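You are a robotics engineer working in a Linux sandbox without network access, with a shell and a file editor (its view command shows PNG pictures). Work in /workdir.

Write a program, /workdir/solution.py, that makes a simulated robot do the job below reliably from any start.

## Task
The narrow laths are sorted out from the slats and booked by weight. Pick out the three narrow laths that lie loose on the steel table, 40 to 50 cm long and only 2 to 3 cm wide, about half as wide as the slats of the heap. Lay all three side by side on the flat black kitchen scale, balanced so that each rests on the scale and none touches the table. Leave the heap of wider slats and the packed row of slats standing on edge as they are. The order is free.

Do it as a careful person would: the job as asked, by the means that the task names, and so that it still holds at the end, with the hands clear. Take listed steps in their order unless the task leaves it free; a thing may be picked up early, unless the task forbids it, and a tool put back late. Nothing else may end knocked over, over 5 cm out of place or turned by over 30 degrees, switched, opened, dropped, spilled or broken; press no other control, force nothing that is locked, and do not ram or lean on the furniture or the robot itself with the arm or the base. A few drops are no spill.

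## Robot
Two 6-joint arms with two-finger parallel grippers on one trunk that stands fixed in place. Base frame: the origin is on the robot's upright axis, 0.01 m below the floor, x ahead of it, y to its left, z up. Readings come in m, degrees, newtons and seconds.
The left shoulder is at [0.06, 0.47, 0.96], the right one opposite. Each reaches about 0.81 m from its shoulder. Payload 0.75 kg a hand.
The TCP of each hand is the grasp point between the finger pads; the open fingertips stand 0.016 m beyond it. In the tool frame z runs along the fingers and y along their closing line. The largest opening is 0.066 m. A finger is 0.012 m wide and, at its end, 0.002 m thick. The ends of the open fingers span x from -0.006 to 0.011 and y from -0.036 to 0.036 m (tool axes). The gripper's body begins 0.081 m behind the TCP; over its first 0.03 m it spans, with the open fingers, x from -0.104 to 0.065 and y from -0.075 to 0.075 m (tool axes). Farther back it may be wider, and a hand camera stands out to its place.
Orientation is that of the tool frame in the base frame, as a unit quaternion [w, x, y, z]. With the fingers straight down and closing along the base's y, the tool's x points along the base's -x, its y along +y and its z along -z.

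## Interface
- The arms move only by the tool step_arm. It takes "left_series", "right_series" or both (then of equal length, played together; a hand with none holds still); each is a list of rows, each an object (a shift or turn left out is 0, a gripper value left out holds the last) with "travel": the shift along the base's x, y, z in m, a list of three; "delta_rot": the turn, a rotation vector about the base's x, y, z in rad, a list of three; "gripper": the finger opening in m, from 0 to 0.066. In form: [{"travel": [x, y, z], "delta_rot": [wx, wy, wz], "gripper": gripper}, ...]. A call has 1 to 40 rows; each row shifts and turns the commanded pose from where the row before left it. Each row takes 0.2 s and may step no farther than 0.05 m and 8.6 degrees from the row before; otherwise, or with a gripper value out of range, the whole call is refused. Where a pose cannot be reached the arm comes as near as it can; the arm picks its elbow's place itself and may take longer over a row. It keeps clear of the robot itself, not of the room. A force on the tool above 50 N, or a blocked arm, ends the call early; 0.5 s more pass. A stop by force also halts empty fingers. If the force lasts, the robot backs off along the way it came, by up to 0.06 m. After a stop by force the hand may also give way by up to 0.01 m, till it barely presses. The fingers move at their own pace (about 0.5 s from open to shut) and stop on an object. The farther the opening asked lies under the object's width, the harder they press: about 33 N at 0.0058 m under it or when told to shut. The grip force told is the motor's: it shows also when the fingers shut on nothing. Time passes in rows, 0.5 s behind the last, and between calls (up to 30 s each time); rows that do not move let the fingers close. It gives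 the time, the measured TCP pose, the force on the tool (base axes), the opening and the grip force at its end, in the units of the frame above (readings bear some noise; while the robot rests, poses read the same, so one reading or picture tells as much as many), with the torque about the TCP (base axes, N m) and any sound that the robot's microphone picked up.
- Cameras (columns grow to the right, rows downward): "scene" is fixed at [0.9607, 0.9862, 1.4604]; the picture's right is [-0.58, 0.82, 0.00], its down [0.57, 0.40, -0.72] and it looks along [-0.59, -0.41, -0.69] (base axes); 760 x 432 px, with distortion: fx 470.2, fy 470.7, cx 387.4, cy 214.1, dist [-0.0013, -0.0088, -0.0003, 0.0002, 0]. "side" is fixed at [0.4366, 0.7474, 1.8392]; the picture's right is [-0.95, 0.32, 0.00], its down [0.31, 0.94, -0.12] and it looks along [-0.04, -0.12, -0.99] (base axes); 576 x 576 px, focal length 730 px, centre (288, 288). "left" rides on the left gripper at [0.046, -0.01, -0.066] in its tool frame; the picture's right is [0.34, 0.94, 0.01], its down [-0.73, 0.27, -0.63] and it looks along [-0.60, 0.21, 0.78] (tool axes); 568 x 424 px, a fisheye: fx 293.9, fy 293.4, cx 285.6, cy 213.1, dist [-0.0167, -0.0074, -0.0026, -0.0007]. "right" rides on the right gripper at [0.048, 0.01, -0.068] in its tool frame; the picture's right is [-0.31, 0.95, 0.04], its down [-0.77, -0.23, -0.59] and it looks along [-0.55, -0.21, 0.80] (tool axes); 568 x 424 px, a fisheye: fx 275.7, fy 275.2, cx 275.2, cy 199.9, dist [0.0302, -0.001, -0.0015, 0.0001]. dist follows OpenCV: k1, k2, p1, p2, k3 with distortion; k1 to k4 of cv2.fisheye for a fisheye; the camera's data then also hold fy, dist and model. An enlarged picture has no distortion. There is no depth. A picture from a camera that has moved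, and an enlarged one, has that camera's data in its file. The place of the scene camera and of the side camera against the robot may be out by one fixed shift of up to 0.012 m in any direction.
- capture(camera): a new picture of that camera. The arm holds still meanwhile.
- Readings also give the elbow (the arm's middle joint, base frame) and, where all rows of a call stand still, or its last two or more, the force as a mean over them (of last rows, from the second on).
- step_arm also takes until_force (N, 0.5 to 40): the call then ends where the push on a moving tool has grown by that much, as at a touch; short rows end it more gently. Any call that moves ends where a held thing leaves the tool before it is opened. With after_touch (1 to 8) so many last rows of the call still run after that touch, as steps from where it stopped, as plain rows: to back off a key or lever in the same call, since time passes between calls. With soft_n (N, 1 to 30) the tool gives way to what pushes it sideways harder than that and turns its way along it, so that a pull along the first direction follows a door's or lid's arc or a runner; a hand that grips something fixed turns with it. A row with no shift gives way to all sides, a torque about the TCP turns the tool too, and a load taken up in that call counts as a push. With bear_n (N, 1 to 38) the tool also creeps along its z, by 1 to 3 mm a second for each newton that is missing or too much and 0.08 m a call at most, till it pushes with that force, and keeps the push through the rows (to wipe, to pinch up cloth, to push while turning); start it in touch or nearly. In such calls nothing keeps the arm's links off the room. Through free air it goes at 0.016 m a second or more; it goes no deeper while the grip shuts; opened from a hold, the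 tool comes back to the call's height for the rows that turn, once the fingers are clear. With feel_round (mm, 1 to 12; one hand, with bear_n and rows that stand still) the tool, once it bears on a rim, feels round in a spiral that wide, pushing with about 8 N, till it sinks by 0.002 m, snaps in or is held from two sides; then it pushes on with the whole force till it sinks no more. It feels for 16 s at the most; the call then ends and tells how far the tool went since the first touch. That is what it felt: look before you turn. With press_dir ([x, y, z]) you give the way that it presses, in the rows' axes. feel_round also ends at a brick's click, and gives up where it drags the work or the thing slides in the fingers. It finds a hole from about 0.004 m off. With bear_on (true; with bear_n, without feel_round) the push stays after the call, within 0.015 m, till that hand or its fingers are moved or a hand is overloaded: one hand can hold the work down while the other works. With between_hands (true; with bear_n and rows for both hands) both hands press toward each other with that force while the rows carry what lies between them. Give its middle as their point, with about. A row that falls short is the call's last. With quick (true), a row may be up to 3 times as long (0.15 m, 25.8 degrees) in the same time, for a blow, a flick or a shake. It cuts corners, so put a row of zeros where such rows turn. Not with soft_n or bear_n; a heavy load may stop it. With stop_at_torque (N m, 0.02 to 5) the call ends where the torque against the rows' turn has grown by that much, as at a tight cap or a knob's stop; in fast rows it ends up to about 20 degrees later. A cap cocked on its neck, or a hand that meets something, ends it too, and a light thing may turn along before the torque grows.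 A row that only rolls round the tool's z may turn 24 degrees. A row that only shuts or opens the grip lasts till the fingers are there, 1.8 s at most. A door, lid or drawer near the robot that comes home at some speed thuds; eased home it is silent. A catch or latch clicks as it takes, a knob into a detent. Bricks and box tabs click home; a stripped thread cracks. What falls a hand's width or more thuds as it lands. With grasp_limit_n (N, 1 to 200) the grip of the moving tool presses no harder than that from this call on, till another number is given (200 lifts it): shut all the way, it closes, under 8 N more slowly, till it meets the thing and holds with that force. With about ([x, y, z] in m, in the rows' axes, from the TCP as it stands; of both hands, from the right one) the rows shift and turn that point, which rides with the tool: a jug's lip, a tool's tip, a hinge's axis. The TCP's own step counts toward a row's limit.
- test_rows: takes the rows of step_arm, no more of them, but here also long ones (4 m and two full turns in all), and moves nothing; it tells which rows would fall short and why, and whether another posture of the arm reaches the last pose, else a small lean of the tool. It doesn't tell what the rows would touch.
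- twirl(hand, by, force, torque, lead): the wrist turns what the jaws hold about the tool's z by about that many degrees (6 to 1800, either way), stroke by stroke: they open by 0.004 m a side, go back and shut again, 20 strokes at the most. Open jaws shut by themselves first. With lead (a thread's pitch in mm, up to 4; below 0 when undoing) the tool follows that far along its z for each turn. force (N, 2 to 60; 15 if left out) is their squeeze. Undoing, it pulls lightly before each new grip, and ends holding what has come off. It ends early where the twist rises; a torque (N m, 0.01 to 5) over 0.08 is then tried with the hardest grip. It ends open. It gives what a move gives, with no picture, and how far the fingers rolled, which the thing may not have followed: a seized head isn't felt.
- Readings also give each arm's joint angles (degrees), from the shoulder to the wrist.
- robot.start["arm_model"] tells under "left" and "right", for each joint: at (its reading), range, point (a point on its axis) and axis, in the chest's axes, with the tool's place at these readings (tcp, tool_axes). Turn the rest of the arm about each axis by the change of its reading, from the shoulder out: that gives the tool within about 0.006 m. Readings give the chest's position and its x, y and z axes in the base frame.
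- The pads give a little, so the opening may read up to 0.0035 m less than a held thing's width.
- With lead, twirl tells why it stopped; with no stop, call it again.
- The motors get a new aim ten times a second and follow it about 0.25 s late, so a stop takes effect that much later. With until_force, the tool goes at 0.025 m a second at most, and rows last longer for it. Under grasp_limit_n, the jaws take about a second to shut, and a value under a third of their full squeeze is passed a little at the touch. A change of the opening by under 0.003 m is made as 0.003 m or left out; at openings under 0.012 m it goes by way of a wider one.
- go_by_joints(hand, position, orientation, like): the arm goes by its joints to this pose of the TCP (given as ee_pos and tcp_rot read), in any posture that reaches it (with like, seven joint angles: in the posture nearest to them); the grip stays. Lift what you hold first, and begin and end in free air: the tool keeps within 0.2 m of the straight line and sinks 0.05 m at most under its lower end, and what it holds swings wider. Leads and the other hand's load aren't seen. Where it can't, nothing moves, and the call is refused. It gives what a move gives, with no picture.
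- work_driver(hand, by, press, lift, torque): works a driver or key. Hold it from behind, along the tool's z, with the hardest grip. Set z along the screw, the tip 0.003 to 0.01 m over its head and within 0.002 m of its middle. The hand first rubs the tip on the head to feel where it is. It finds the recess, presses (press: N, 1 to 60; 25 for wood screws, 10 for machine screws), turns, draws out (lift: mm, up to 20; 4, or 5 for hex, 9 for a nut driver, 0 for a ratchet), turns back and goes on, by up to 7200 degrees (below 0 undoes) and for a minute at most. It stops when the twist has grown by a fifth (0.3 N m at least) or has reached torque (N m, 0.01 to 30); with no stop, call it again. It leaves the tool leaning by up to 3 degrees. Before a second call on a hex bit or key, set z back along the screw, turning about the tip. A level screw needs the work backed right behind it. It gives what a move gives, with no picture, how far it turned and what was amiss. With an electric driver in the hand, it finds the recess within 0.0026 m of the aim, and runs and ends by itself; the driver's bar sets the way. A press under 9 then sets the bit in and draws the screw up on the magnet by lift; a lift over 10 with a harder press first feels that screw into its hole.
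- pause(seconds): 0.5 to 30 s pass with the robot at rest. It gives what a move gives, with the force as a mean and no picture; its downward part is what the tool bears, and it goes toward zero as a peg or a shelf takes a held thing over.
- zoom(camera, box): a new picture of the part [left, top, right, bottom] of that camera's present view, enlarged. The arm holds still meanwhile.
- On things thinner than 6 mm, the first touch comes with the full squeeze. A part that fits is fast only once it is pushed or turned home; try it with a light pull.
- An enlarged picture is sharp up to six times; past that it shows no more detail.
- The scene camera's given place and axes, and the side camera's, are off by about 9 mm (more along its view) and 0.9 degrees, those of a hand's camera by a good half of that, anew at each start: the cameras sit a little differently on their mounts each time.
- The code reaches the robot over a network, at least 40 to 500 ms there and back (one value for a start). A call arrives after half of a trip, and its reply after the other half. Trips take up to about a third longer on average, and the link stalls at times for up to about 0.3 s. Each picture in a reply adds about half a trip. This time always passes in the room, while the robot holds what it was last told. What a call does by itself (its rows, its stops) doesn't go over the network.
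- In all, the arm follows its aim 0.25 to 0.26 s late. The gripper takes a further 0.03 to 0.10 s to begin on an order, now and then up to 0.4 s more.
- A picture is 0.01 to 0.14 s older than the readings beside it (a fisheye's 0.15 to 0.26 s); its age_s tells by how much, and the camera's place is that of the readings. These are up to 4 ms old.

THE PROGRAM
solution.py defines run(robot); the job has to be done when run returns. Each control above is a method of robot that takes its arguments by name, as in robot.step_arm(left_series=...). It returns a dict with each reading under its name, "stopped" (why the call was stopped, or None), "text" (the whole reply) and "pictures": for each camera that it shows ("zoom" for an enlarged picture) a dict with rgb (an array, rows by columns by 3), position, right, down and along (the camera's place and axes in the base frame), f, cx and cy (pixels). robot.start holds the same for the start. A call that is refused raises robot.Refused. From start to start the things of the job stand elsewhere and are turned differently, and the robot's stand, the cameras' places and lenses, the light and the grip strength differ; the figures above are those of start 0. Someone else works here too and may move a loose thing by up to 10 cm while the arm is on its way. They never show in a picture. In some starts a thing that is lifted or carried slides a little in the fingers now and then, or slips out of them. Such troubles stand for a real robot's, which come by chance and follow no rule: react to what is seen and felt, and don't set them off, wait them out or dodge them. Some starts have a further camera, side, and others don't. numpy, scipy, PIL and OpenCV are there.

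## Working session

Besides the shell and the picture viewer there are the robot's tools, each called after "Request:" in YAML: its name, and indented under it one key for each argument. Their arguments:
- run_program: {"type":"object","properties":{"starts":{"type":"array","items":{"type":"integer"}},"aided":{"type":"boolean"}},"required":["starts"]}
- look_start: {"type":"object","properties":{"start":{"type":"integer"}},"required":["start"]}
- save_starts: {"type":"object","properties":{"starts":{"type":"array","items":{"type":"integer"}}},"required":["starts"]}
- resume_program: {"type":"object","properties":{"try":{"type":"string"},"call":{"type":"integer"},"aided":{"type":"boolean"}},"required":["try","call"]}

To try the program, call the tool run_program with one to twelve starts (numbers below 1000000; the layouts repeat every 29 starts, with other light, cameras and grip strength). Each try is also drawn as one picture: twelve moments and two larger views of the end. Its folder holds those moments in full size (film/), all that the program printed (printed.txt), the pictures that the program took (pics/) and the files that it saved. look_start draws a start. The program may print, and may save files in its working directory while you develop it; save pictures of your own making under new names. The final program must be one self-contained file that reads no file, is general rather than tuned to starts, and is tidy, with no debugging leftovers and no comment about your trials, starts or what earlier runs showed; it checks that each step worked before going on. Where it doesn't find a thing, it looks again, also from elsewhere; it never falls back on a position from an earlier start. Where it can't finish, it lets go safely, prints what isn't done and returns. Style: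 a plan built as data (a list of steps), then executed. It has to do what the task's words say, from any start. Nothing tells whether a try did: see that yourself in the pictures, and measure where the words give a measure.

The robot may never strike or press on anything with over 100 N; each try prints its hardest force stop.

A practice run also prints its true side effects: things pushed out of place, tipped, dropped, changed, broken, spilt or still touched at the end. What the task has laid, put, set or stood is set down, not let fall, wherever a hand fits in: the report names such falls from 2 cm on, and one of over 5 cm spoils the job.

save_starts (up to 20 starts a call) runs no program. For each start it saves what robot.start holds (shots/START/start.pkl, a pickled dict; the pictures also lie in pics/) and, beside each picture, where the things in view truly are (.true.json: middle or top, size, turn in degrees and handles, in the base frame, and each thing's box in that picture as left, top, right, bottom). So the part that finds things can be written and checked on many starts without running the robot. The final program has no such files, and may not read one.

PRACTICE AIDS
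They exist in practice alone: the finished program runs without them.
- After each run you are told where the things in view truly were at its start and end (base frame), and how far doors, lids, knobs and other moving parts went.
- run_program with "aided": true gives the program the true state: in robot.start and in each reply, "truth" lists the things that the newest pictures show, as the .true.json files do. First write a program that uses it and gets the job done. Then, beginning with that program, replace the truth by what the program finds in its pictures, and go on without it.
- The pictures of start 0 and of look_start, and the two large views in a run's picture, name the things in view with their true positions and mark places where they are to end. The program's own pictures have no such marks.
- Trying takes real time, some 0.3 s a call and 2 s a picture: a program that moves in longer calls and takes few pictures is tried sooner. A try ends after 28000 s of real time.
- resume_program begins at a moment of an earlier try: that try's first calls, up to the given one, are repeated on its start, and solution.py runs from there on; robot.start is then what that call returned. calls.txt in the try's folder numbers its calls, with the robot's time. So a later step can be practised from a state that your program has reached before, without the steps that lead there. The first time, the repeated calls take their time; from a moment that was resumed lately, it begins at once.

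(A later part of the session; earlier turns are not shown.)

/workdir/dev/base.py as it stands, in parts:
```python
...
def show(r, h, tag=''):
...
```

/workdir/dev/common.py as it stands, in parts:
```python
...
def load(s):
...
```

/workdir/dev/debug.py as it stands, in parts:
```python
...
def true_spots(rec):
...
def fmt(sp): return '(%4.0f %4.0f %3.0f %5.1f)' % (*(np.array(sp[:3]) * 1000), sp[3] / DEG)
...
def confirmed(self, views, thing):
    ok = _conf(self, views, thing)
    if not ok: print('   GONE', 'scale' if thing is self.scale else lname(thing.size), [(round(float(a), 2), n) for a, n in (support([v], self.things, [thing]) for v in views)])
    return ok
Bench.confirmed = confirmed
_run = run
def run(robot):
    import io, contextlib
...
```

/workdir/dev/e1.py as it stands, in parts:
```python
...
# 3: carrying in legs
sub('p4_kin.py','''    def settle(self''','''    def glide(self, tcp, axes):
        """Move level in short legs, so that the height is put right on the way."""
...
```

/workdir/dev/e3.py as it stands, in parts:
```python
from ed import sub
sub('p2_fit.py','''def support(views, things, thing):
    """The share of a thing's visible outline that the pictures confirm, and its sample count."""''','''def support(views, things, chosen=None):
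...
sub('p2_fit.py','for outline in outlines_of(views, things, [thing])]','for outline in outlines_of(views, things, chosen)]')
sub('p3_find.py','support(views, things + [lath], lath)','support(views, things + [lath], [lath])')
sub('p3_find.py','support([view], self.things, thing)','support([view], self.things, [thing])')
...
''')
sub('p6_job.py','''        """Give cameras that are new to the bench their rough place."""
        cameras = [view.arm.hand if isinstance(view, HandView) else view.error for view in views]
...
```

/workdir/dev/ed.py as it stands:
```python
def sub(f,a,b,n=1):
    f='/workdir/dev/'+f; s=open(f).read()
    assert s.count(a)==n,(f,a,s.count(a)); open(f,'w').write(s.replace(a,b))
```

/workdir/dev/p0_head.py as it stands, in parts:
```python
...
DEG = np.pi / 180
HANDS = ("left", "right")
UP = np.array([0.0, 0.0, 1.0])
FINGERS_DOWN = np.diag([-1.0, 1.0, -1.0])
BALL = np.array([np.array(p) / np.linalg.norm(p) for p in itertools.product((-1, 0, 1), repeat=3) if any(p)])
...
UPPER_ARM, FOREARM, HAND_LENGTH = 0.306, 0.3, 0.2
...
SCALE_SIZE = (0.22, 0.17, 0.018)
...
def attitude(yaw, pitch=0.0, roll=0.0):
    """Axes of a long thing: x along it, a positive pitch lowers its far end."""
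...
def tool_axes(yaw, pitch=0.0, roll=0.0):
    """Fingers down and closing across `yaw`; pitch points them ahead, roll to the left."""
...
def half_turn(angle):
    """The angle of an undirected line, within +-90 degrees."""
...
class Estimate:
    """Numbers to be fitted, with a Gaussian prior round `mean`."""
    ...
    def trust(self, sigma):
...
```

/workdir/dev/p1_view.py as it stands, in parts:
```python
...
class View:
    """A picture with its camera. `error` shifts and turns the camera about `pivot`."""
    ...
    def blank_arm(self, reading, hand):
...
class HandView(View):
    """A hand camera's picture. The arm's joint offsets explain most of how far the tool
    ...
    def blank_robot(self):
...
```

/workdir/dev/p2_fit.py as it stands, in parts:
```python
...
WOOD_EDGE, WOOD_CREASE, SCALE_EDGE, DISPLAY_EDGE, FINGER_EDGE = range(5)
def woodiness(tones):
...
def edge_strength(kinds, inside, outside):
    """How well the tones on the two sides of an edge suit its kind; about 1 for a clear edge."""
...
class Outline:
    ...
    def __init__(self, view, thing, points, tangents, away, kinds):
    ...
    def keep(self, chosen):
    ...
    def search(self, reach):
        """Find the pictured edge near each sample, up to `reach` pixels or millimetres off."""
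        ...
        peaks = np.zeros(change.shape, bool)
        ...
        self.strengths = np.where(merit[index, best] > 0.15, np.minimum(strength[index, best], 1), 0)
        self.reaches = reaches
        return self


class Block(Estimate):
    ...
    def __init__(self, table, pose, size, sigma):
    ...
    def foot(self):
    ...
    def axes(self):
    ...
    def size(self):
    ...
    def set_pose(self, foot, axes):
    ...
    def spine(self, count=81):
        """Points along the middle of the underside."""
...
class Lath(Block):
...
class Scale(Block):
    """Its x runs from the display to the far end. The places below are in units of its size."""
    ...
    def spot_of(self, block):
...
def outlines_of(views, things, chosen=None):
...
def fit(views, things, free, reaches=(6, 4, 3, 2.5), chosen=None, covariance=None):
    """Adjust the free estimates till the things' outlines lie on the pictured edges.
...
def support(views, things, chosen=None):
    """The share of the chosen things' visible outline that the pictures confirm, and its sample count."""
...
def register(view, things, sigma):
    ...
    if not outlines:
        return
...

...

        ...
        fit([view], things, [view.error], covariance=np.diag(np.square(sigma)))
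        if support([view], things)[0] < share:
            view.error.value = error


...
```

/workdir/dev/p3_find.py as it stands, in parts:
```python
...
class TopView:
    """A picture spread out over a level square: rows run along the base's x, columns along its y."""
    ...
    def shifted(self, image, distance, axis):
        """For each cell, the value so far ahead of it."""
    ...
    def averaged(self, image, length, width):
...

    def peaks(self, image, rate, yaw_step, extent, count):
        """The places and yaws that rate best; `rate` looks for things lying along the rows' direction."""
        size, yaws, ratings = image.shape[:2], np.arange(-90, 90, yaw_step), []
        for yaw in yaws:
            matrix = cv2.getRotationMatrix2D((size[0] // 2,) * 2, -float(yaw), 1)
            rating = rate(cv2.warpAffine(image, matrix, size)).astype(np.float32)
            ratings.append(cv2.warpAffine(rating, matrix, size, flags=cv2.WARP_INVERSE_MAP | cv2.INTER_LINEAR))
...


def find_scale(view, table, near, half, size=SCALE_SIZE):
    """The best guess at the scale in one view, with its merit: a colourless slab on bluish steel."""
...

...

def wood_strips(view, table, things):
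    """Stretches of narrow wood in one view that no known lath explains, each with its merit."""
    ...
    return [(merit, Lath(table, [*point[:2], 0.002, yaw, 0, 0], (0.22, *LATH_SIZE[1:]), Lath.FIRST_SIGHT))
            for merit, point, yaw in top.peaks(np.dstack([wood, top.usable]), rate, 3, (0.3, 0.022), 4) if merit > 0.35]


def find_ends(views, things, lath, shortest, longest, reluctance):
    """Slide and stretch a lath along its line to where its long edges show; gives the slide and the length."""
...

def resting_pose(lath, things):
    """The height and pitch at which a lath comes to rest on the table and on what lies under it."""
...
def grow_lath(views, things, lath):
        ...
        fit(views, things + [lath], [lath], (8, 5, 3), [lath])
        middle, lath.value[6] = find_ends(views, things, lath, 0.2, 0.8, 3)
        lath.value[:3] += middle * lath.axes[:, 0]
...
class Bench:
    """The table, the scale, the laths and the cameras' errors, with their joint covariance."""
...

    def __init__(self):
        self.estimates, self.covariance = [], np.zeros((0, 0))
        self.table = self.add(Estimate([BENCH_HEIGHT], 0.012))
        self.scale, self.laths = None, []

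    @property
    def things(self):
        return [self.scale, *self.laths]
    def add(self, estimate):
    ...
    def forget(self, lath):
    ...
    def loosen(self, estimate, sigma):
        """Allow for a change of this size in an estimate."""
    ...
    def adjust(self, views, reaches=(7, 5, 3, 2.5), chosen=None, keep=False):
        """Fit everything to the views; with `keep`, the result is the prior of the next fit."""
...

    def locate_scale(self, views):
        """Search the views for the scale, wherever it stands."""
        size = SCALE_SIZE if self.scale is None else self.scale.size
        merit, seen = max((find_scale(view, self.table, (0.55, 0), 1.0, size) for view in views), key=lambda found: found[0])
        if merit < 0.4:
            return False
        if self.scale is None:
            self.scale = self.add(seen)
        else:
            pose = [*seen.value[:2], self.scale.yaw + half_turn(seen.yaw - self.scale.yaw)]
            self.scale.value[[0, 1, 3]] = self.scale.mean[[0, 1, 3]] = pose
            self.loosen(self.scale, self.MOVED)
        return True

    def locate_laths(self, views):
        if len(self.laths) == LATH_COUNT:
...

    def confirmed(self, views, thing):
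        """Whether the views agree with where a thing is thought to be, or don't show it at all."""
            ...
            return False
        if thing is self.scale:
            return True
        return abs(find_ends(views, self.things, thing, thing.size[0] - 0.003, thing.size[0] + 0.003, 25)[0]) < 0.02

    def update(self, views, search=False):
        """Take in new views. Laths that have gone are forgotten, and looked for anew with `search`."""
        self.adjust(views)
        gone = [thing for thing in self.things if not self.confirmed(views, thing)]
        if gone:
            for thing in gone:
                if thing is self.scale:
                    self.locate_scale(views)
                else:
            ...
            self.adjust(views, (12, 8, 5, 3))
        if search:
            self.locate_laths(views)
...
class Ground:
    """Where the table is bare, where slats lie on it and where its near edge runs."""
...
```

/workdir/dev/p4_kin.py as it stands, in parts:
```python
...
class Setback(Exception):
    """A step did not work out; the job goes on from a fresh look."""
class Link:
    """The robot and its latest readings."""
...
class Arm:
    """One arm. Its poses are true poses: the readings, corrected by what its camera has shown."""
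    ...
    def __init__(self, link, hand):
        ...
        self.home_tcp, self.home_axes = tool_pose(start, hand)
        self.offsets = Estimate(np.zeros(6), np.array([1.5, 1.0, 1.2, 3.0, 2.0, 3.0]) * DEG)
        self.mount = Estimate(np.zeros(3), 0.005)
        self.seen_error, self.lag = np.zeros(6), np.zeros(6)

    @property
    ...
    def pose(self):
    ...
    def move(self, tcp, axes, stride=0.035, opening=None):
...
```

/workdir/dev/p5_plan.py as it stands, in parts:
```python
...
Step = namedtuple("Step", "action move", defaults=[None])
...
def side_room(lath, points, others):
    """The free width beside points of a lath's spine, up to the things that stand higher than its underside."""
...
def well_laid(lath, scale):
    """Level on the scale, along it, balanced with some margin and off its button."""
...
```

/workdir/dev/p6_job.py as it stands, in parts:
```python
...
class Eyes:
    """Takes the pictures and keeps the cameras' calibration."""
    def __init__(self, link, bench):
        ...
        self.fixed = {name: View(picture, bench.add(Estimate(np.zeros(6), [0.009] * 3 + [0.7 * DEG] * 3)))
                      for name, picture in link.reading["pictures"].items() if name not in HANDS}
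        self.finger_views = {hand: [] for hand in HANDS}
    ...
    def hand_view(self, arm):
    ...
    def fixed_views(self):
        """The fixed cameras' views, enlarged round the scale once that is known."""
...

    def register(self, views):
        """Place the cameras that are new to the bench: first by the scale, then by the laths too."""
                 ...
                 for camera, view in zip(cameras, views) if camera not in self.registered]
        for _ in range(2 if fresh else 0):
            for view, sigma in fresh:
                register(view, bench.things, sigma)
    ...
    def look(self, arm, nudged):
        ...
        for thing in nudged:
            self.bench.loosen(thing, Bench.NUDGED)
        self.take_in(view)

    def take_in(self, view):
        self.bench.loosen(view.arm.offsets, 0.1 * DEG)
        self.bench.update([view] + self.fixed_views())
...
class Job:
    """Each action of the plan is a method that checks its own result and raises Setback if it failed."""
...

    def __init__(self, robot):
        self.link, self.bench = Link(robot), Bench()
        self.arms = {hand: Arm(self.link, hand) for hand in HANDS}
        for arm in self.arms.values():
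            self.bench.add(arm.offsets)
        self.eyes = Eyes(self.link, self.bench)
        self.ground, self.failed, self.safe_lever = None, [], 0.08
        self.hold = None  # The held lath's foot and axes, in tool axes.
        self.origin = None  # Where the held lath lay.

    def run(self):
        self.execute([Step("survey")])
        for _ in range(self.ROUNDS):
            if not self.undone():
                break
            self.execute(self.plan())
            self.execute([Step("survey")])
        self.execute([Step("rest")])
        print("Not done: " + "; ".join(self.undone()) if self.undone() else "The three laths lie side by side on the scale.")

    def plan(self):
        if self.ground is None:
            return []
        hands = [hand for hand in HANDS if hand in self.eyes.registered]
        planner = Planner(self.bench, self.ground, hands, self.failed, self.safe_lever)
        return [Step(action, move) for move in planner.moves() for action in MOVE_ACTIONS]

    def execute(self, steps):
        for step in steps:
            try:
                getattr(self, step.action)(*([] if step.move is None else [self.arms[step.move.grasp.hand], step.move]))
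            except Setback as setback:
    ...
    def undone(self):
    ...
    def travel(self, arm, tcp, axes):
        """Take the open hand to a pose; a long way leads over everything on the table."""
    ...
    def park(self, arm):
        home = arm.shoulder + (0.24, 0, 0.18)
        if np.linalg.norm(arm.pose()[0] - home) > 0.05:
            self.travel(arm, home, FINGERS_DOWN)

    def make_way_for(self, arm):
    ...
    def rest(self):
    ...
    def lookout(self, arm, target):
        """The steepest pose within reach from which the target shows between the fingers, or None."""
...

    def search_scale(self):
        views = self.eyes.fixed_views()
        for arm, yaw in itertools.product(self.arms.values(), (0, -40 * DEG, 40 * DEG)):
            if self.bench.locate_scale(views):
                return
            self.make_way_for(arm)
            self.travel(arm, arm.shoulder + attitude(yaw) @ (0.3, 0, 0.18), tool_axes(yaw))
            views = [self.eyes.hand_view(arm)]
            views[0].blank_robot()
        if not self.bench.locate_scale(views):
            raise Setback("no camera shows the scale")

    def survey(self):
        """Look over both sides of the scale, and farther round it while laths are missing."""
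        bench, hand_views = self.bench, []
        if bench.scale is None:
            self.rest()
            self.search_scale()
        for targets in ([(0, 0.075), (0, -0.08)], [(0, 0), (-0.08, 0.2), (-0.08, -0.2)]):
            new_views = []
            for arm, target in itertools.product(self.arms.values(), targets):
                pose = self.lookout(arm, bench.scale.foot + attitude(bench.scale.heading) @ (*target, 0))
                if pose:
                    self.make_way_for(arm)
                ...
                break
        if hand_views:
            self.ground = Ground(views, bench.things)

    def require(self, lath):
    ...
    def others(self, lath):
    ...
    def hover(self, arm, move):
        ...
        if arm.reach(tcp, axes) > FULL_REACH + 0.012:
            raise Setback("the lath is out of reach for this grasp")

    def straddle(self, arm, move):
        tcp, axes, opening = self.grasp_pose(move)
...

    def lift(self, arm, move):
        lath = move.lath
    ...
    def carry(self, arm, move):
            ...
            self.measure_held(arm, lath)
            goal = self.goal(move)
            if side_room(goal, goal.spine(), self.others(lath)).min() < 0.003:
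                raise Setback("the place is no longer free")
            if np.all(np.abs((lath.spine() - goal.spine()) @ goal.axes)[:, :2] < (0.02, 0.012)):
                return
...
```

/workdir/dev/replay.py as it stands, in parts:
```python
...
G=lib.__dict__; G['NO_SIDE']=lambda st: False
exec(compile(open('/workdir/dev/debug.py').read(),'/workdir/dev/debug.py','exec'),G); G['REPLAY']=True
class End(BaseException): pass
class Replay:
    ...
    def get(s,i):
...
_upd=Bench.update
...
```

```bash
cd /workdir/dev; python - <<'E'
from common import *
J=np.array([[load(s)[0][h+'_joint angles'][0] for h in ('left','right')] for s in range(40)]); print(J.min(0),J.max(0))
P=np.array([[load(s)[0][h+'_ee_pos'] for h in ('left','right')] for s in range(40)]); print(P.min(0),P.max(0))
E
cat > e4.py <<'E'
from ed import sub
sub('p2_fit.py','''        self.reaches = reaches
''','''        self.reaches, self.wooden = reaches, woodiness(tones[:, span - 3])
''')
s=open('p3_find.py').read()
a=s.index('def find_ends'); b=s.index('def resting_pose')
s=s[:a]+'''def edge_evidence(views, things, lath, cover):
    """Marks along a lath's line, and the running sum of the evidence for its long edges.
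    `cover` is the chance that wood with no such edge only hides them."""
    line = Lath(lath.table, lath.value[:6], (1.0, *lath.size[1:]), 1)
    marks = np.arange(-0.5, 0.501, 0.004)
    gain = np.zeros(len(marks) - 1)
    for outline in outlines_of(views, [thing for thing in things if thing is not lath], [line]):
        outline.keep(outline.kinds == WOOD_EDGE)
        if len(outline.points):
            shown = np.minimum(outline.search(2.5).strengths, 0.6) - 0.25
            shown *= 1 - cover * outline.wooden * (shown < 0)
            gain += np.histogram((outline.points - lath.foot) @ lath.axes[:, 0], marks, weights=shown)[0]
    return marks, np.concatenate([[0], np.cumsum(gain)])


def find_ends(views, things, lath):
    """The middle and the length of the stretch of a lath's line where its long edges show."""
    marks, total = edge_evidence(views, things, lath, 0)
    length, middle = marks - marks[:, None], (marks + marks[:, None]) / 2
    merit = total - total[:, None] - 3 * np.abs(middle) - 3 * length
    best = np.argmax(np.where(length >= 0.2, merit, -np.inf))
    return middle.flat[best], length.flat[best]


def find_slide(views, things, lath):
    """How far a known lath has clearly slid along its own line."""
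    marks, total = edge_evidence(views, things, lath, 0.8)
    slides = np.arange(-0.12, 0.121, 0.004)
    near, far = (np.interp(slides + end * lath.size[0], marks, total) for end in (-0.5, 0.5))
    return slides[np.argmax(far - near - 25 * np.abs(slides))]


'''+s[b:]
open('p3_find.py','w').write(s)
sub('p3_find.py','find_ends(views, things, lath, 0.2, 0.8, 3)','find_ends(views, things, lath)')
sub('p3_find.py','''        if thing is self.scale:
            return True
        return abs(find_ends(views, self.things, thing, thing.size[0] - 0.003, thing.size[0] + 0.003, 25)[0]) < 0.02''','''        return thing is self.scale or abs(find_slide(views, self.things, thing)) < 0.02''')
sub('p6_job.py','''        home = arm.shoulder + (0.24, 0, 0.18)
        if np.linalg.norm(arm.pose()[0] - home) > 0.05:
            self.travel(arm, home, FINGERS_DOWN)
''','''        """Draw the hand back to its shoulder, on the side where it hides least from the fixed cameras."""
        def home(yaw):
            return arm.shoulder + attitude(yaw) @ (0.24, 0, 0.18)

        def hindrance(yaw):
            wrist = home(yaw) + HAND_LENGTH * UP
            limbs = np.vstack([np.linspace(wrist, end, 6) for end in (home(yaw) + 0.05 * UP, arm.shoulder + UPPER_ARM * UP)])
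            return self.eyes.hidden_share(limbs, 0.1) + 0.2 * abs(yaw)

        yaw = min(np.sign(arm.shoulder[1]) * np.array([0, -30, -60, 30]) * DEG, key=hindrance)
        if np.linalg.norm(arm.pose()[0] - home(yaw)) > 0.05:
            self.travel(arm, home(yaw), tool_axes(yaw))
''')
sub('p6_job.py','''    def register(self, views):''','''    def hidden_share(self, centres, radius):
        """How much of the table round the scale balls at these centres would hide, summed over the fixed cameras."""
        if self.bench.scale is None:
            return 0.0
        targets, share = self.bench.scale.foot + 0.25 * BALL * (1, 1, 0), 0.0
        for view in self.fixed.values():
            rays, offsets = targets - view.given_place, centres - view.given_place
            ahead = np.maximum(rays @ offsets.T / np.linalg.norm(rays, axis=1, keepdims=True), 0)
            share += np.mean(np.any(np.sum(offsets ** 2, axis=1) - ahead ** 2 < radius ** 2, axis=1))
        return share

    def register(self, views):''')
E
python e4.py; sed -n '/^class Job/,/def require/p' p6_job.py | head -5
```

```text
[-52.9   9. ] [66.8 66.6]
[[ 0.2781 -0.0525  0.9586]
 [ 0.2692 -0.4169  0.9461]] [[0.4559 0.7684 1.0802]
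 [0.4524 0.0506 1.0859]]
class Job:
    """Each action of the plan is a method that checks its own result and raises Setback if it failed."""
    ROUNDS = 14
    TRAVEL_HEIGHT = 0.24
    CARRY_CLEARANCE = 0.02
```

```bash
cd /workdir/dev; cat > t26.py <<'E'
from replay import *
for run in sorted(os.path.basename(r) for r in glob.glob('/workdir/runs/00[78]*')):
    rb=Replay(run); sc=[t for n,k,r in rb.log for t in r.get('truth') or [] if 'scale' in t['name']][-1]
    table=Estimate([0.78],1); out=run[4:]
    class L: reading=rb.start
    idx=[i for i,(n,k,r) in enumerate(rb.log) if n in('zoom','capture')][-5:]
    for i in idx:
        n,k,_=rb.log[i]; r=rb.get(i); rd=[x[2] for x in rb.log[:i] if x[0] in('pause','step_arm')][-1]
        if k['camera'] in HANDS: v=HandView(r['pictures'][k['camera']],rd,Arm(L,k['camera'])); v.blank_robot()
        else: v=View(r['pictures']['zoom'],Estimate(np.zeros(6),1)); [v.blank_arm(rd,h) for h in HANDS]
        m,s=find_scale(v,table,(0.55,0),1.0)
        out+=' | %s %.2f e%3.0f y%2.0f'%(k['camera'][:2],m,1000*np.linalg.norm(s.value[:2]-sc['centre'][:2]),abs(half_turn(s.yaw-(sc['yaw']+90)*DEG))/DEG)
    print(out)
E
python t26.py
```

```text
start0 | si 0.26 e 16 y 1 | le 0.17 e112 y 1 | le 0.17 e113 y 1 | sc 0.22 e339 y 1 | si 0.21 e409 y41
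start1 | le 0.08 e102 y 2 | le 0.11 e 13 y 4 | ri 0.11 e 31 y 2 | sc 0.14 e110 y 4 | si 0.24 e411 y40
start15 | si 0.51 e 17 y 4 | le 0.14 e  9 y50 | sc 0.22 e112 y 2 | si 0.51 e 17 y 4 | le 0.06 e 78 y28
start19 | si 0.16 e395 y89 | ri 0.11 e474 y 5 | ri 0.17 e559 y79 | sc 0.52 e551 y79 | si 0.24 e 14 y 1
start20 | le 0.11 e238 y59 | le 0.11 e105 y 1 | ri 0.07 e  9 y 5 | sc 0.12 e 79 y 1 | si 0.26 e323 y11
start22 | le 0.10 e  8 y 2 | le 0.14 e 27 y 2 | ri 0.16 e  9 y 4 | sc 0.26 e 29 y 2 | si 0.34 e343 y16
start40 | sc 0.12 e110 y 2 | le 0.06 e310 y86 | le 0.11 e135 y 2 | ri 0.06 e112 y 2 | sc 0.12 e110 y 2
start41 | le 0.19 e311 y 7 | ri 0.14 e 21 y 5 | ri 0.17 e 20 y 1 | sc 0.33 e330 y 1 | si 0.19 e330 y 1
start42 | le 0.12 e881 y33 | le 0.09 e335 y81 | ri 0.14 e 26 y 3 | sc 0.17 e120 y 3 | si 0.24 e499 y81
start43 | le 0.12 e 14 y 0 | le 0.19 e 11 y 0 | ri 0.14 e 16 y 0 | sc 0.28 e401 y 6 | si 0.27 e329 y 6
start44 | le 0.08 e995 y 6 | le 0.13 e121 y 6 | ri 0.11 e 34 y 0 | sc 0.13 e 20 y 0 | si 0.16 e166 y78
start45 | le 0.50 e119 y 3 | le 0.39 e 92 y 3 | ri 0.91 e 42 y 3 | ri 0.53 e 44 y 3 | sc 0.01 e1491 y81
start47 | le 0.14 e 37 y 2 | le 0.20 e 29 y 2 | ri 0.12 e106 y 2 | sc 0.13 e 10 y 2 | si 0.25 e 86 y 2
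start53 | le 0.07 e511 y82 | le 0.07 e  9 y 2 | ri 0.12 e  5 y 4 | sc 0.15 e314 y14 | si 0.33 e299 y 4
```

```bash
cd /workdir/dev; cat > e5.py <<'E'
from ed import sub
sub('p3_find.py','''    def peaks(self, image, rate, yaw_step, extent, count):''','''    def peaks(self, images, rate, yaw_step, extent, count):''')
sub('p3_find.py','size, yaws, ratings = image.shape[:2],','size, yaws, ratings = self.usable.shape,')
sub('p3_find.py','rating = rate(cv2.warpAffine(image, matrix, size)).astype(np.float32)','rating = np.mean([rate(cv2.warpAffine(image, matrix, size)) for image in images], axis=0, dtype=np.float32)')
sub('p3_find.py','top.peaks(np.dstack([wood, top.usable]),','top.peaks([np.dstack([wood, top.usable])],')
s=open('p3_find.py').read()
a=s.index('def find_scale'); b=s.index('def wood_strips')
s=s[:a]+'''def find_scale(views, table, near, half, cover):
    """The best guess at the scale, with its merit: a colourless slab on bluish steel.
    `cover` is the chance that wood hides a part of it."""
    tops = [TopView(view, np.array([*near[:2], table.value[0] + SCALE_SIZE[2]]), half, 0.006) for view in views]
    top = tops[0]

    def rate(image):
        tones, usable, sides = image[..., :2], image[..., 2], []
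        for axis, sign in itertools.product((0, 1), (-1, 1)):
            inside, outside = (top.shifted(image, sign * step, axis) for step in (-0.012, 0.018))
            seen = inside[..., 2] * outside[..., 2]
            edge = seen * np.minimum(edge_strength(SCALE_EDGE, inside, outside), 1) * np.clip(0.6 - outside[..., 0] / 0.1, 0.3, 1)
            edge = top.averaged(edge + 0.15 * (1 - seen), *np.roll([0, 0.8 * SCALE_SIZE[1 - axis]], axis))
            sides.append(top.shifted(edge, sign * SCALE_SIZE[axis] / 2, axis))
        coloured = usable * np.clip((np.abs(tones[..., 0]) - 0.05) / 0.08, 0, 1) + 0.5 * (1 - usable)
        return np.mean(sides, axis=0) - 0.5 * top.averaged(coloured, 0.8 * SCALE_SIZE[0], 0.8 * SCALE_SIZE[1])

    images = [np.dstack([one.tones, one.usable * (1 - cover * (one.tones[..., 0] > 0.1))]) for one in tops]
    (merit, point, yaw), = top.peaks(images, rate, 6, 0.1, 1)
    return merit, Scale(table, [*point[:2], 0, yaw, 0, 0], SCALE_SIZE, Scale.FIRST_SIGHT)


'''+s[b:]
a=s.index('    def locate_scale'); b=s.index('    def locate_laths')
s=s[:a]+'''    def locate_scale(self, views):
        """Search each view for the bare scale, wherever it stands."""
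        merit, seen = max((find_scale([view], self.table, (0.55, 0), 1.0, 0) for view in views), key=lambda found: found[0])
        if merit > 0.4:
            self.scale = self.add(seen)

    def follow_scale(self, views):
        """Search for the scale round the place where it was thought to be."""
        _, seen = find_scale(views, self.table, self.scale.foot, 0.27, 1)
        pose = [*seen.value[:2], self.scale.yaw + half_turn(seen.yaw - self.scale.yaw)]
        self.scale.value[[0, 1, 3]] = self.scale.mean[[0, 1, 3]] = pose
        self.loosen(self.scale, self.MOVED)

'''+s[b:]
open('p3_find.py','w').write(s)
E
python e5.py; sed -i 's/self.locate_scale(views)/self.follow_scale(views)/' p3_find.py
python - <<'E'
from ed import sub
sub('p6_job.py','''            if self.bench.locate_scale(views):
''','''            self.bench.locate_scale(views)
            if self.bench.scale:
''')
E
cat > t27.py <<'E'
from replay import *
import io,contextlib,copy
from multiprocessing import Pool
def one(run):
    cv2.setNumThreads(1)
    res=[]; rng=np.random.default_rng(1)
    def upd(self,views,*a,**k):
        r=replay._upd(self,views,*a,**k); u=rng.normal(size=2); u*=0.08/np.linalg.norm(u)
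        m,s=find_scale(views,self.table,self.scale.foot[:2]+u,0.27,1)
        e=1000*np.linalg.norm(s.value[:2]-self.scale.value[:2]); y=abs(half_turn(s.yaw-self.scale.yaw))/DEG
        n=sum(well_laid(l,self.scale) for l in self.laths)
        res.append(('S' if k.get('search') else '')+'%d:%d'%(n,100*m)+('' if e<18 and y<7 else '!%d,%d'%(e,y)))
        return r
    rb=Replay(run); Bench.update=upd
    with contextlib.redirect_stdout(io.StringIO()):
        try: G['run'](rb)
        except End: pass
    return run[4:]+' '+' '.join(res)
import replay
with Pool(4,maxtasksperchild=1) as p: print('\n'.join(p.map(one,['008_start%d'%i for i in (40,41,42,43,47,53)],1)))
E
nproc; time OMP_NUM_THREADS=1 python t27.py
```

```text
2
start40 S0:77 0:52 0:45 0:48 0:31 1:42 1:36 1:28 1:26 1:28 1:50 1:41 1:33 1:29 1:23 2:32 2:17 2:14 2:15 2:19 2:34 2:31 2:19 2:18 2:15!107,1 2:21 S3:20
start41 S0:83 0:53 0:52 0:55 0:40 1:51 1:56 1:52 1:48 1:30!18,1 2:40!18,1 2:41 2:38 2:37 2:17 3:30!19,1 S3:34
start42 S0:78 0:57 0:56!7,8 0:58!7,8 0:29 1:30 1:48 1:45 1:41 1:42 1:50 1:48 1:42 1:42 1:42 1:31!19,2 2:34!11,8 2:33 2:29 2:33 2:17!16,8 3:27!7,8 S3:23
start43 S0:93 0:69 0:62 0:61 0:59 0:71 0:71 0:64 0:60 0:51 1:65 1:50 1:49 1:48 1:48 1:59 1:60 1:55 1:50 1:37 2:54 2:37 2:34 2:33 2:23 3:34 S3:32
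start47 S0:71 0:37 0:34 0:38 0:22 1:33 1:37 1:33 1:31 1:27 1:36 1:45 1:41 1:31 1:27 2:27 2:24 2:20 2:20!4,7 2:12!23,1 3:19!18,1 S3:23
start53 S0:84 0:66 0:63 0:62 0:61 0:71 0:69 0:63 0:60 0:46 1:60 1:48 1:46 1:46 1:46 1:49 1:54 1:48 1:46 1:36 2:43 2:30 2:30 2:30 2:18 S2:47 2:29 2:28 2:29 2:18 3:20 S3:24
real	0m41.938s
user	1m15.831s
sys	0m2.528s
```

```bash
cd /workdir/dev; cat > e6.py <<'E'
from ed import sub
s=open('p3_find.py').read()
a=s.index('    def follow_scale'); b=s.index('    def locate_laths')
s=s[:a]+'''    def sight_scale(self, views):
        """A second model of the scale, at the likeliest place near the first."""
        _, seen = find_scale(views, self.table, self.scale.foot, 0.27, 1)
        seen.value[3] = self.scale.yaw + half_turn(seen.yaw - self.scale.yaw)
        seen.value[6:] = self.scale.size
        seen.trust([*Scale.FIRST_SIGHT[:6], 1e-5, 1e-5, 1e-5])
        return seen

    def follow_scale(self, views):
        """Move the scale's model if the views show it clearly better elsewhere."""
        share = support(views, self.things, [self.scale])[0]
        if share < 0.85:
            seen = self.sight_scale(views)
            fit(views, [seen, *self.laths], [seen], (16, 12, 8, 5, 3), [seen])
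            better, count = support(views, [seen, *self.laths], [seen])
            if better > max(share + 0.15, 0.5) and count > 20:
                self.scale.set_pose(seen.foot, seen.axes)
                self.loosen(self.scale, self.MOVED)

'''+s[b:]
a=s.index('        self.adjust(views)\n        gone'); b=s.index('        if search:')
s=s[:a]+'''        self.adjust(views)
        self.follow_scale(views)
        for lath in [lath for lath in self.laths if not self.confirmed(views, lath)]:
            self.forget(lath)
            self.adjust(views)
'''+s[b:]
a=s.index('    def confirmed'); b=s.index('    def update')
s=s[:a]+'''    def confirmed(self, views, lath):
        """Whether the views agree with where a lath is thought to be, or don't show it at all."""
        shares, counts = np.transpose([support([view], self.things, [lath]) for view in views])
        if counts.sum() < 25:
            return True
        shown = shares @ counts > 0.55 * counts.sum() or np.any((shares > 0.8) & (counts > 25))
        return shown and abs(find_slide(views, self.things, lath)) < 0.02

'''+s[b:]
open('p3_find.py','w').write(s)
sub('p2_fit.py','if support([view], things)[0] < share:','if support([view], things)[0] < share + 0.1:')
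sub('p6_job.py','for name, picture in link.reading["pictures"].items()','for name, picture in link.robot.start["pictures"].items()')
sub('p6_job.py','''        for _ in range(2 if fresh else 0):
''','''        if not self.registered:
            seen = bench.sight_scale(views)
            bench.scale.set_pose(seen.foot, seen.axes)
        for _ in range(2 if fresh else 0):
''')
s=open('p6_job.py').read()
a=s.index('    def __init__(self, robot):'); b=s.index('    def plan(self)')
s=s[:a]+'''    def __init__(self, robot):
        self.link = Link(robot)
        self.arms = {hand: Arm(self.link, hand) for hand in HANDS}
        self.failed, self.safe_lever = [], 0.08
        self.idle_rounds = 0  # Rounds since a lath was last laid down as planned.
        self.hold = None  # The held lath's foot and axes, in tool axes.
        self.origin = None  # Where the held lath lay.
        self.begin_afresh(None)

    def begin_afresh(self, scale):
        """Drop all that was measured, but for roughly where the scale stands."""
        self.bench, self.ground = Bench(scale), None
        self.eyes = Eyes(self.link, self.bench)
        for arm in self.arms.values():
            arm.forget_errors()
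            self.bench.add(arm.offsets)

    def run(self):
        self.execute([Step("survey")])
        for _ in range(self.ROUNDS):
            if not self.undone():
                break
            self.idle_rounds += 1
            self.execute(self.plan())
            if self.idle_rounds and self.idle_rounds % 2 == 0:
                self.begin_afresh(self.bench.scale)
            self.execute([Step("survey")])
        self.execute([Step("rest")])
        print("Not done: " + "; ".join(self.undone()) if self.undone() else "The three laths lie side by side on the scale.")

'''+s[b:]
a=s.index('    def search_scale'); b=s.index('    def survey')
s=s[:a]+'''    def search_scale(self):
        """Find the scale in the fixed cameras' pictures, or else by looking round with the hands."""
        self.bench.locate_scale(self.eyes.fixed_views())
        for inward, arm in itertools.product((50 * DEG, 0, -40 * DEG), self.arms.values()):
            if self.bench.scale is None:
                yaw = -np.sign(arm.shoulder[1]) * inward
                self.make_way_for(arm)
                self.travel(arm, arm.shoulder + attitude(yaw) @ (0.36, 0, 0.16), tool_axes(yaw / 2))
                view = self.eyes.hand_view(arm)
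                view.blank_robot()
                self.bench.locate_scale([view] + self.eyes.fixed_views())
        if self.bench.scale is None:
            raise Setback("no camera shows the scale")

'''+s[b:]
open('p6_job.py','w').write(s)
sub('p6_job.py','''            self.rest()
            self.search_scale()
''','''            self.search_scale()
''')
sub('p6_job.py','''        if hand_views:
            self.ground = Ground(views, bench.things)
''','''        if not bench.laths and support(views, bench.things)[0] < 0.6:
            self.begin_afresh(None)
            raise Setback("what was taken for the scale is not it")
        self.ground = Ground(views, bench.things)
''')
sub('p6_job.py','''                pose = self.lookout(arm, bench.scale.foot + attitude(bench.scale.heading) @ (*target, 0))
''','''                pose = self.lookout(arm, bench.scale.foot + attitude(bench.scale.heading) @ (*target, 0) + variation)
''')
sub('p6_job.py','''        bench, hand_views = self.bench, []
''','''        bench, hand_views = self.bench, []
        variation = attitude(2.4 * self.idle_rounds) @ (min(0.015 * self.idle_rounds, 0.045), 0, 0)
''')
sub('p3_find.py','''    def __init__(self):
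        self.estimates''','''    def __init__(self, rough_scale):
        self.estimates''')
sub('p3_find.py','''        self.scale, self.laths = None, []
''','''        self.scale, self.laths = None, []
        if rough_scale is not None:
            self.scale = self.add(Scale(self.table, rough_scale.value[:6], SCALE_SIZE, Scale.FIRST_SIGHT))
''')
sub('p4_kin.py','''        self.offsets = Estimate(np.zeros(6), np.array([1.5, 1.0, 1.2, 3.0, 2.0, 3.0]) * DEG)
        self.mount = Estimate(np.zeros(3), 0.005)
        self.seen_error, self.lag = np.zeros(6), np.zeros(6)
''','''        self.mount, self.lag = Estimate(np.zeros(3), 0.005), np.zeros(6)
        self.forget_errors()

    def forget_errors(self):
        self.offsets = Estimate(np.zeros(6), np.array([1.5, 1.0, 1.2, 3.0, 2.0, 3.0]) * DEG)
        self.seen_error = np.zeros(6)
''')
sub('p6_job.py','''            self.bench.loosen(thing, Bench.NUDGED)
        self.take_in(view)
''','''            self.bench.loosen(thing, Bench.NUDGED)
        self.bench.adjust([view])
        register(view, self.bench.things, [0.005] * 3 + [1.5 * DEG] * 3)
        self.take_in(view)
''')
sub('p6_job.py','''            raise Setback("the lath is out of reach for this grasp")
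''','''            raise Setback("the lath is out of reach for this grasp")
        self.check_goal(move)
''')
sub('p6_job.py','''            goal = self.goal(move)
            if side_room(goal, goal.spine(), self.others(lath)).min() < 0.003:
                raise Setback("the place is no longer free")
''','''            self.check_goal(move)
            goal = self.goal(move)
''')
sub('p6_job.py','''    def lift(self, arm, move):''','''    def check_goal(self, move):
        goal = self.goal(move)
        if side_room(goal, goal.spine(), self.others(move.lath)).min() < 0.003:
            raise Setback("the place is no longer free")

    def lift(self, arm, move):''')
sub('debug.py',"'scale' if thing is self.scale else lname","lname")
sub('debug.py','''_run = run
''','''_follow = Bench.follow_scale
def follow(self, views):
    old = self.scale.value.copy(); _follow(self, views)
    if np.any(old != self.scale.value): print('   SCALE MOVED', fmt(self.scale.value - old))
Bench.follow_scale = follow
_run = run
''')
E
python e6.py; cat > tsurvey.py <<'E'
from replay import *
import io,contextlib,copy,replay
from multiprocessing import Pool
def one(a):
    run,mode=a; cv2.setNumThreads(1); rb=Replay(run); out=[]
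    if mode!='all':
        if mode=='noside' and 'side' not in rb.start['pictures']: return ''
        rb.start['pictures'].pop('side',None)
    if mode=='hand':
        fv=Eyes.fixed_views
        def f(self):
            V=fv(self)
            if self.bench.scale is not None: V[0].usable[:]=0
            return V
        Eyes.fixed_views=f
    def stop(self):
        b=self.bench; sc,T=true_spots(self.link.robot)
        if b.scale is None or sc is None: out.append('NOSCALE'); raise End()
        E=[]
        for l in b.laths:
            t,sp=min(T,key=lambda x:np.abs(x[1]-b.scale.spot_of(l))[1]); E.append([*((b.scale.spot_of(l)-sp)*(1e3,1e3,1e3,1/DEG)),*((l.size-t['size'])*1e3)])
        E=np.abs(E).max(0) if E else np.zeros(7); tab=(b.table.value[0]-sc['foot_top_z'][0])*1e3
        bad=len(b.laths)<3 or np.any(E>(8,5,4,1.5,15,3,4)) or abs(tab)>8 or np.cos(b.scale.yaw)<0
        out.append(('BAD ' if bad else '')+'n%d t%+.0f %s e%.2f'%(len(b.laths),tab,' '.join('%.0f'%e for e in E),self.ground.edge)); raise End()
    Job.plan=stop
    with contextlib.redirect_stdout(io.StringIO()) as o:
        try: G['run'](rb)
        except End: pass
    return out[0] if out else 'BAD '+('ERR '+o.getvalue()[-300:] if 'Error' in o.getvalue() else 'more views')
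if __name__=='__main__':
    runs=sorted(os.path.basename(r) for g in sys.argv[1:] for r in glob.glob('/workdir/runs/'+g))
    with Pool(2,maxtasksperchild=1) as p: R=p.map(one,[(r,m) for r in runs for m in ('all','noside','hand')],1)
    for i,r in enumerate(runs):
        if os.environ.get('ALL') or any('BAD' in x for x in R[3*i:3*i+3]): print(r,' | '.join(R[3*i:3*i+3]))
    print(len(runs),'runs')
E
time ALL=1 OMP_NUM_THREADS=1 python tsurvey.py '00[78]*'
```

```text
007_start0 BAD ERR ~~~~~~~^^
  File "/workdir/dev/p6_job.py", line 135, in run
    self.execute(self.plan())
                 ~~~~~~~~~^^
  File "/workdir/dev/tsurvey.py", line 17, in stop
    b=self.bench; sc,T=true_spots(self.link.robot)
                       ^^^^^^^^^^
NameError: name 'true_spots' is not defined

 | BAD ERR ~~~~~~~^^
  File "/workdir/dev/p6_job.py", line 135, in run
    self.execute(self.plan())
                 ~~~~~~~~~^^
  File "/workdir/dev/tsurvey.py", line 17, in stop
    b=self.bench; sc,T=true_spots(self.link.robot)
                       ^^^^^^^^^^
NameError: name 'true_spots' is not defined

 | BAD ERR ~~~~~~~^^
  File "/workdir/dev/p6_job.py", line 135, in run
    self.execute(self.plan())
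                 ~~~~~~~~~^^
  File "/workdir/dev/tsurvey.py", line 17, in stop
    b=self.bench; sc,T=true_spots(self.link.robot)
                       ^^^^^^^^^^
NameError: name 'true_spots' is not defined


007_start1 BAD ERR ~~~~~~~^^
  File "/workdir/dev/p6_job.py", line 135, in run
    self.execute(self.plan())
                 ~~~~~~~~~^^
  File "/workdir/dev/tsurvey.py", line 17, in stop
    b=self.bench; sc,T=true_spots(self.link.robot)
                       ^^^^^^^^^^
NameError: name 'true_spots' is not defined

 | BAD ERR ~~~~~~~^^
  File "/workdir/dev/p6_job.py", line 135, in run
    self.execute(self.plan())
                 ~~~~~~~~~^^
  File "/workdir/dev/tsurvey.py", line 17, in stop
    b=self.bench; sc,T=true_spots(self.link.robot)
                       ^^^^^^^^^^
NameError: name 'true_spots' is not defined

 | BAD ERR ~~~~~~~^^
  File "/workdir/dev/p6_job.py", line 135, in run
    self.execute(self.plan())
                 ~~~~~~~~~^^
  File "/workdir/dev/tsurvey.py", line 17, in stop
    b=self.bench; sc,T=true_spots(self.link.robot)
                       ^^^^^^^^^^
NameError: name 'true_spots' is not defined


007_start15 BAD ERR ~~~~~~~^^
  File "/workdir/dev/p6_job.py", line 135, in run
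    self.execute(self.plan())
                 ~~~~~~~~~^^
  File "/workdir/dev/tsurvey.py", line 17, in stop
    b=self.bench; sc,T=true_spots(self.link.robot)
                       ^^^^^^^^^^
NameError: name 'true_spots' is not defined

 | BAD ERR ~~~~~~~^^
  File "/workdir/dev/p6_job.py", line 135, in run
    self.execute(self.plan())
                 ~~~~~~~~~^^
  File "/workdir/dev/tsurvey.py", line 17, in stop
    b=self.bench; sc,T=true_spots(self.link.robot)
                       ^^^^^^^^^^
NameError: name 'true_spots' is not defined

 | BAD ERR ~~~~~~~^^
  File "/workdir/dev/p6_job.py", line 135, in run
    self.execute(self.plan())
                 ~~~~~~~~~^^
  File "/workdir/dev/tsurvey.py", line 17, in stop
    b=self.bench; sc,T=true_spots(self.link.robot)
                       ^^^^^^^^^^
NameError: name 'true_spots' is not defined


007_start19 BAD ERR ~~~~~~~^^
  File "/workdir/dev/p6_job.py", line 135, in run
    self.execute(self.plan())
                 ~~~~~~~~~^^
  File "/workdir/dev/tsurvey.py", line 17, in stop
    b=self.bench; sc,T=true_spots(self.link.robot)
                       ^^^^^^^^^^
NameError: name 'true_spots' is not defined

 | BAD ERR ~~~~~~~^^
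  File "/workdir/dev/p6_job.py", line 135, in run
    self.execute(self.plan())
                 ~~~~~~~~~^^
  File "/workdir/dev/tsurvey.py", line 17, in stop
    b=self.bench; sc,T=true_spots(self.link.robot)
                       ^^^^^^^^^^
NameError: name 'true_spots' is not defined

 | BAD ERR ~~~~~~~^^
  File "/workdir/dev/p6_job.py", line 135, in run
    self.execute(self.plan())
                 ~~~~~~~~~^^
  File "/workdir/dev/tsurvey.py", line 17, in stop
    b=self.bench; sc,T=true_spots(self.link.robot)
                       ^^^^^^^^^^
NameError: name 'true_spots' is not defined


007_start20 BAD ERR ~~~~~~~^^
  File "/workdir/dev/p6_job.py", line 135, in run
    self.execute(self.plan())
                 ~~~~~~~~~^^
  File "/workdir/dev/tsurvey.py", line 17, in stop
    b=self.bench; sc,T=true_spots(self.link.robot)
                       ^^^^^^^^^^
NameError: name 'true_spots' is not defined

 | BAD ERR ~~~~~~~^^
  File "/workdir/dev/p6_job.py", line 135, in run
    self.execute(self.plan())
                 ~~~~~~~~~^^
  File "/workdir/dev/tsurvey.py", line 17, in stop
    b=self.bench; sc,T=true_spots(self.link.robot)
                       ^^^^^^^^^^
NameError: name 'true_spots' is not defined

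 | BAD ERR ~~~~~~~^^
  File "/workdir/dev/p6_job.py", line 135, in run
    self.execute(self.plan())
                 ~~~~~~~~~^^
  File "/workdir/dev/tsurvey.py", line 17, in stop
    b=self.bench; sc,T=true_spots(self.link.robot)
                       ^^^^^^^^^^
NameError: name 'true_spots' is not defined


007_start22 BAD ERR ~~~~~~~^^
  File "/workdir/dev/p6_job.py", line 135, in run
    self.execute(self.plan())
                 ~~~~~~~~~^^
  File "/workdir/dev/tsurvey.py", line 17, in stop
    b=self.bench; sc,T=true_spots(self.link.robot)
                       ^^^^^^^^^^
NameError: name 'true_spots' is not defined

 | BAD ERR ~~~~~~~^^
  File "/workdir/dev/p6_job.py", line 135, in run
    self.execute(self.plan())
                 ~~~~~~~~~^^
  File "/workdir/dev/tsurvey.py", line 17, in stop
    b=self.bench; sc,T=true_spots(self.link.robot)
                       ^^^^^^^^^^
NameError: name 'true_spots' is not defined

 | BAD ERR ~~~~~~~^^
  File "/workdir/dev/p6_job.py", line 135, in run
    self.execute(self.plan())
                 ~~~~~~~~~^^
  File "/workdir/dev/tsurvey.py", line 17, in stop
    b=self.bench; sc,T=true_spots(self.link.robot)
                       ^^^^^^^^^^
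NameError: name 'true_spots' is not defined


008_start40 BAD ERR ~~~~~~~^^
  File "/workdir/dev/p6_job.py", line 135, in run
    self.execute(self.plan())
                 ~~~~~~~~~^^
  File "/workdir/dev/tsurvey.py", line 17, in stop
    b=self.bench; sc,T=true_spots(self.link.robot)
                       ^^^^^^^^^^
NameError: name 'true_spots' is not defined

 |  | BAD ERR ~~~~~~~^^
  File "/workdir/dev/p6_job.py", line 135, in run
    self.execute(self.plan())
                 ~~~~~~~~~^^
  File "/workdir/dev/tsurvey.py", line 17, in stop
    b=self.bench; sc,T=true_spots(self.link.robot)
                       ^^^^^^^^^^
NameError: name 'true_spots' is not defined


008_start41 BAD ERR ~~~~~~~^^
  File "/workdir/dev/p6_job.py", line 135, in run
    self.execute(self.plan())
                 ~~~~~~~~~^^
  File "/workdir/dev/tsurvey.py", line 17, in stop
    b=self.bench; sc,T=true_spots(self.link.robot)
                       ^^^^^^^^^^
NameError: name 'true_spots' is not defined

 | BAD ERR ~~~~~~~^^
  File "/workdir/dev/p6_job.py", line 135, in run
    self.execute(self.plan())
                 ~~~~~~~~~^^
  File "/workdir/dev/tsurvey.py", line 17, in stop
    b=self.bench; sc,T=true_spots(self.link.robot)
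                       ^^^^^^^^^^
NameError: name 'true_spots' is not defined

 | BAD ERR ~~~~~~~^^
  File "/workdir/dev/p6_job.py", line 135, in run
    self.execute(self.plan())
                 ~~~~~~~~~^^
  File "/workdir/dev/tsurvey.py", line 17, in stop
    b=self.bench; sc,T=true_spots(self.link.robot)
                       ^^^^^^^^^^
NameError: name 'true_spots' is not defined


008_start42 BAD ERR ~~~~~~~^^
  File "/workdir/dev/p6_job.py", line 135, in run
    self.execute(self.plan())
                 ~~~~~~~~~^^
  File "/workdir/dev/tsurvey.py", line 17, in stop
    b=self.bench; sc,T=true_spots(self.link.robot)
                       ^^^^^^^^^^
NameError: name 'true_spots' is not defined

 | BAD ERR ~~~~~~~^^
  File "/workdir/dev/p6_job.py", line 135, in run
    self.execute(self.plan())
                 ~~~~~~~~~^^
  File "/workdir/dev/tsurvey.py", line 17, in stop
    b=self.bench; sc,T=true_spots(self.link.robot)
                       ^^^^^^^^^^
NameError: name 'true_spots' is not defined

 | BAD ERR ~~~~~~~^^
  File "/workdir/dev/p6_job.py", line 135, in run
    self.execute(self.plan())
                 ~~~~~~~~~^^
  File "/workdir/dev/tsurvey.py", line 17, in stop
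    b=self.bench; sc,T=true_spots(self.link.robot)
                       ^^^^^^^^^^
NameError: name 'true_spots' is not defined


008_start43 BAD ERR ~~~~~~~^^
  File "/workdir/dev/p6_job.py", line 135, in run
    self.execute(self.plan())
                 ~~~~~~~~~^^
  File "/workdir/dev/tsurvey.py", line 17, in stop
    b=self.bench; sc,T=true_spots(self.link.robot)
                       ^^^^^^^^^^
NameError: name 'true_spots' is not defined

 | BAD ERR ~~~~~~~^^
  File "/workdir/dev/p6_job.py", line 135, in run
    self.execute(self.plan())
                 ~~~~~~~~~^^
  File "/workdir/dev/tsurvey.py", line 17, in stop
    b=self.bench; sc,T=true_spots(self.link.robot)
                       ^^^^^^^^^^
NameError: name 'true_spots' is not defined

 | BAD ERR ~~~~~~~^^
  File "/workdir/dev/p6_job.py", line 135, in run
    self.execute(self.plan())
                 ~~~~~~~~~^^
  File "/workdir/dev/tsurvey.py", line 17, in stop
    b=self.bench; sc,T=true_spots(self.link.robot)
                       ^^^^^^^^^^
NameError: name 'true_spots' is not defined


008_start44 BAD ERR ~~~~~~~^^
  File "/workdir/dev/p6_job.py", line 135, in run
    self.execute(self.plan())
                 ~~~~~~~~~^^
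  File "/workdir/dev/tsurvey.py", line 17, in stop
    b=self.bench; sc,T=true_spots(self.link.robot)
                       ^^^^^^^^^^
NameError: name 'true_spots' is not defined

 | BAD ERR ~~~~~~~^^
  File "/workdir/dev/p6_job.py", line 135, in run
    self.execute(self.plan())
                 ~~~~~~~~~^^
  File "/workdir/dev/tsurvey.py", line 17, in stop
    b=self.bench; sc,T=true_spots(self.link.robot)
                       ^^^^^^^^^^
NameError: name 'true_spots' is not defined

 | BAD ERR ~~~~~~~^^
  File "/workdir/dev/p6_job.py", line 135, in run
    self.execute(self.plan())
                 ~~~~~~~~~^^
  File "/workdir/dev/tsurvey.py", line 17, in stop
    b=self.bench; sc,T=true_spots(self.link.robot)
                       ^^^^^^^^^^
NameError: name 'true_spots' is not defined


008_start45 BAD more views |  | BAD more views
008_start47 BAD ERR ~~~~~~~^^
  File "/workdir/dev/p6_job.py", line 135, in run
    self.execute(self.plan())
                 ~~~~~~~~~^^
  File "/workdir/dev/tsurvey.py", line 17, in stop
    b=self.bench; sc,T=true_spots(self.link.robot)
                       ^^^^^^^^^^
NameError: name 'true_spots' is not defined

 | BAD ERR ~~~~~~~^^
  File "/workdir/dev/p6_job.py", line 135, in run
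    self.execute(self.plan())
                 ~~~~~~~~~^^
  File "/workdir/dev/tsurvey.py", line 17, in stop
    b=self.bench; sc,T=true_spots(self.link.robot)
                       ^^^^^^^^^^
NameError: name 'true_spots' is not defined

 | BAD ERR ~~~~~~~^^
  File "/workdir/dev/p6_job.py", line 135, in run
    self.execute(self.plan())
                 ~~~~~~~~~^^
  File "/workdir/dev/tsurvey.py", line 17, in stop
    b=self.bench; sc,T=true_spots(self.link.robot)
                       ^^^^^^^^^^
NameError: name 'true_spots' is not defined


008_start53 BAD ERR ~~~~~~~^^
  File "/workdir/dev/p6_job.py", line 135, in run
    self.execute(self.plan())
                 ~~~~~~~~~^^
  File "/workdir/dev/tsurvey.py", line 17, in stop
    b=self.bench; sc,T=true_spots(self.link.robot)
                       ^^^^^^^^^^
NameError: name 'true_spots' is not defined

 | BAD ERR ~~~~~~~^^
  File "/workdir/dev/p6_job.py", line 135, in run
    self.execute(self.plan())
                 ~~~~~~~~~^^
  File "/workdir/dev/tsurvey.py", line 17, in stop
    b=self.bench; sc,T=true_spots(self.link.robot)
                       ^^^^^^^^^^
NameError: name 'true_spots' is not defined

 | BAD ERR ~~~~~~~^^
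  File "/workdir/dev/p6_job.py", line 135, in run
    self.execute(self.plan())
                 ~~~~~~~~~^^
  File "/workdir/dev/tsurvey.py", line 17, in stop
    b=self.bench; sc,T=true_spots(self.link.robot)
                       ^^^^^^^^^^
NameError: name 'true_spots' is not defined


14 runs
real	0m49.352s
user	1m28.747s
sys	0m7.041s
```

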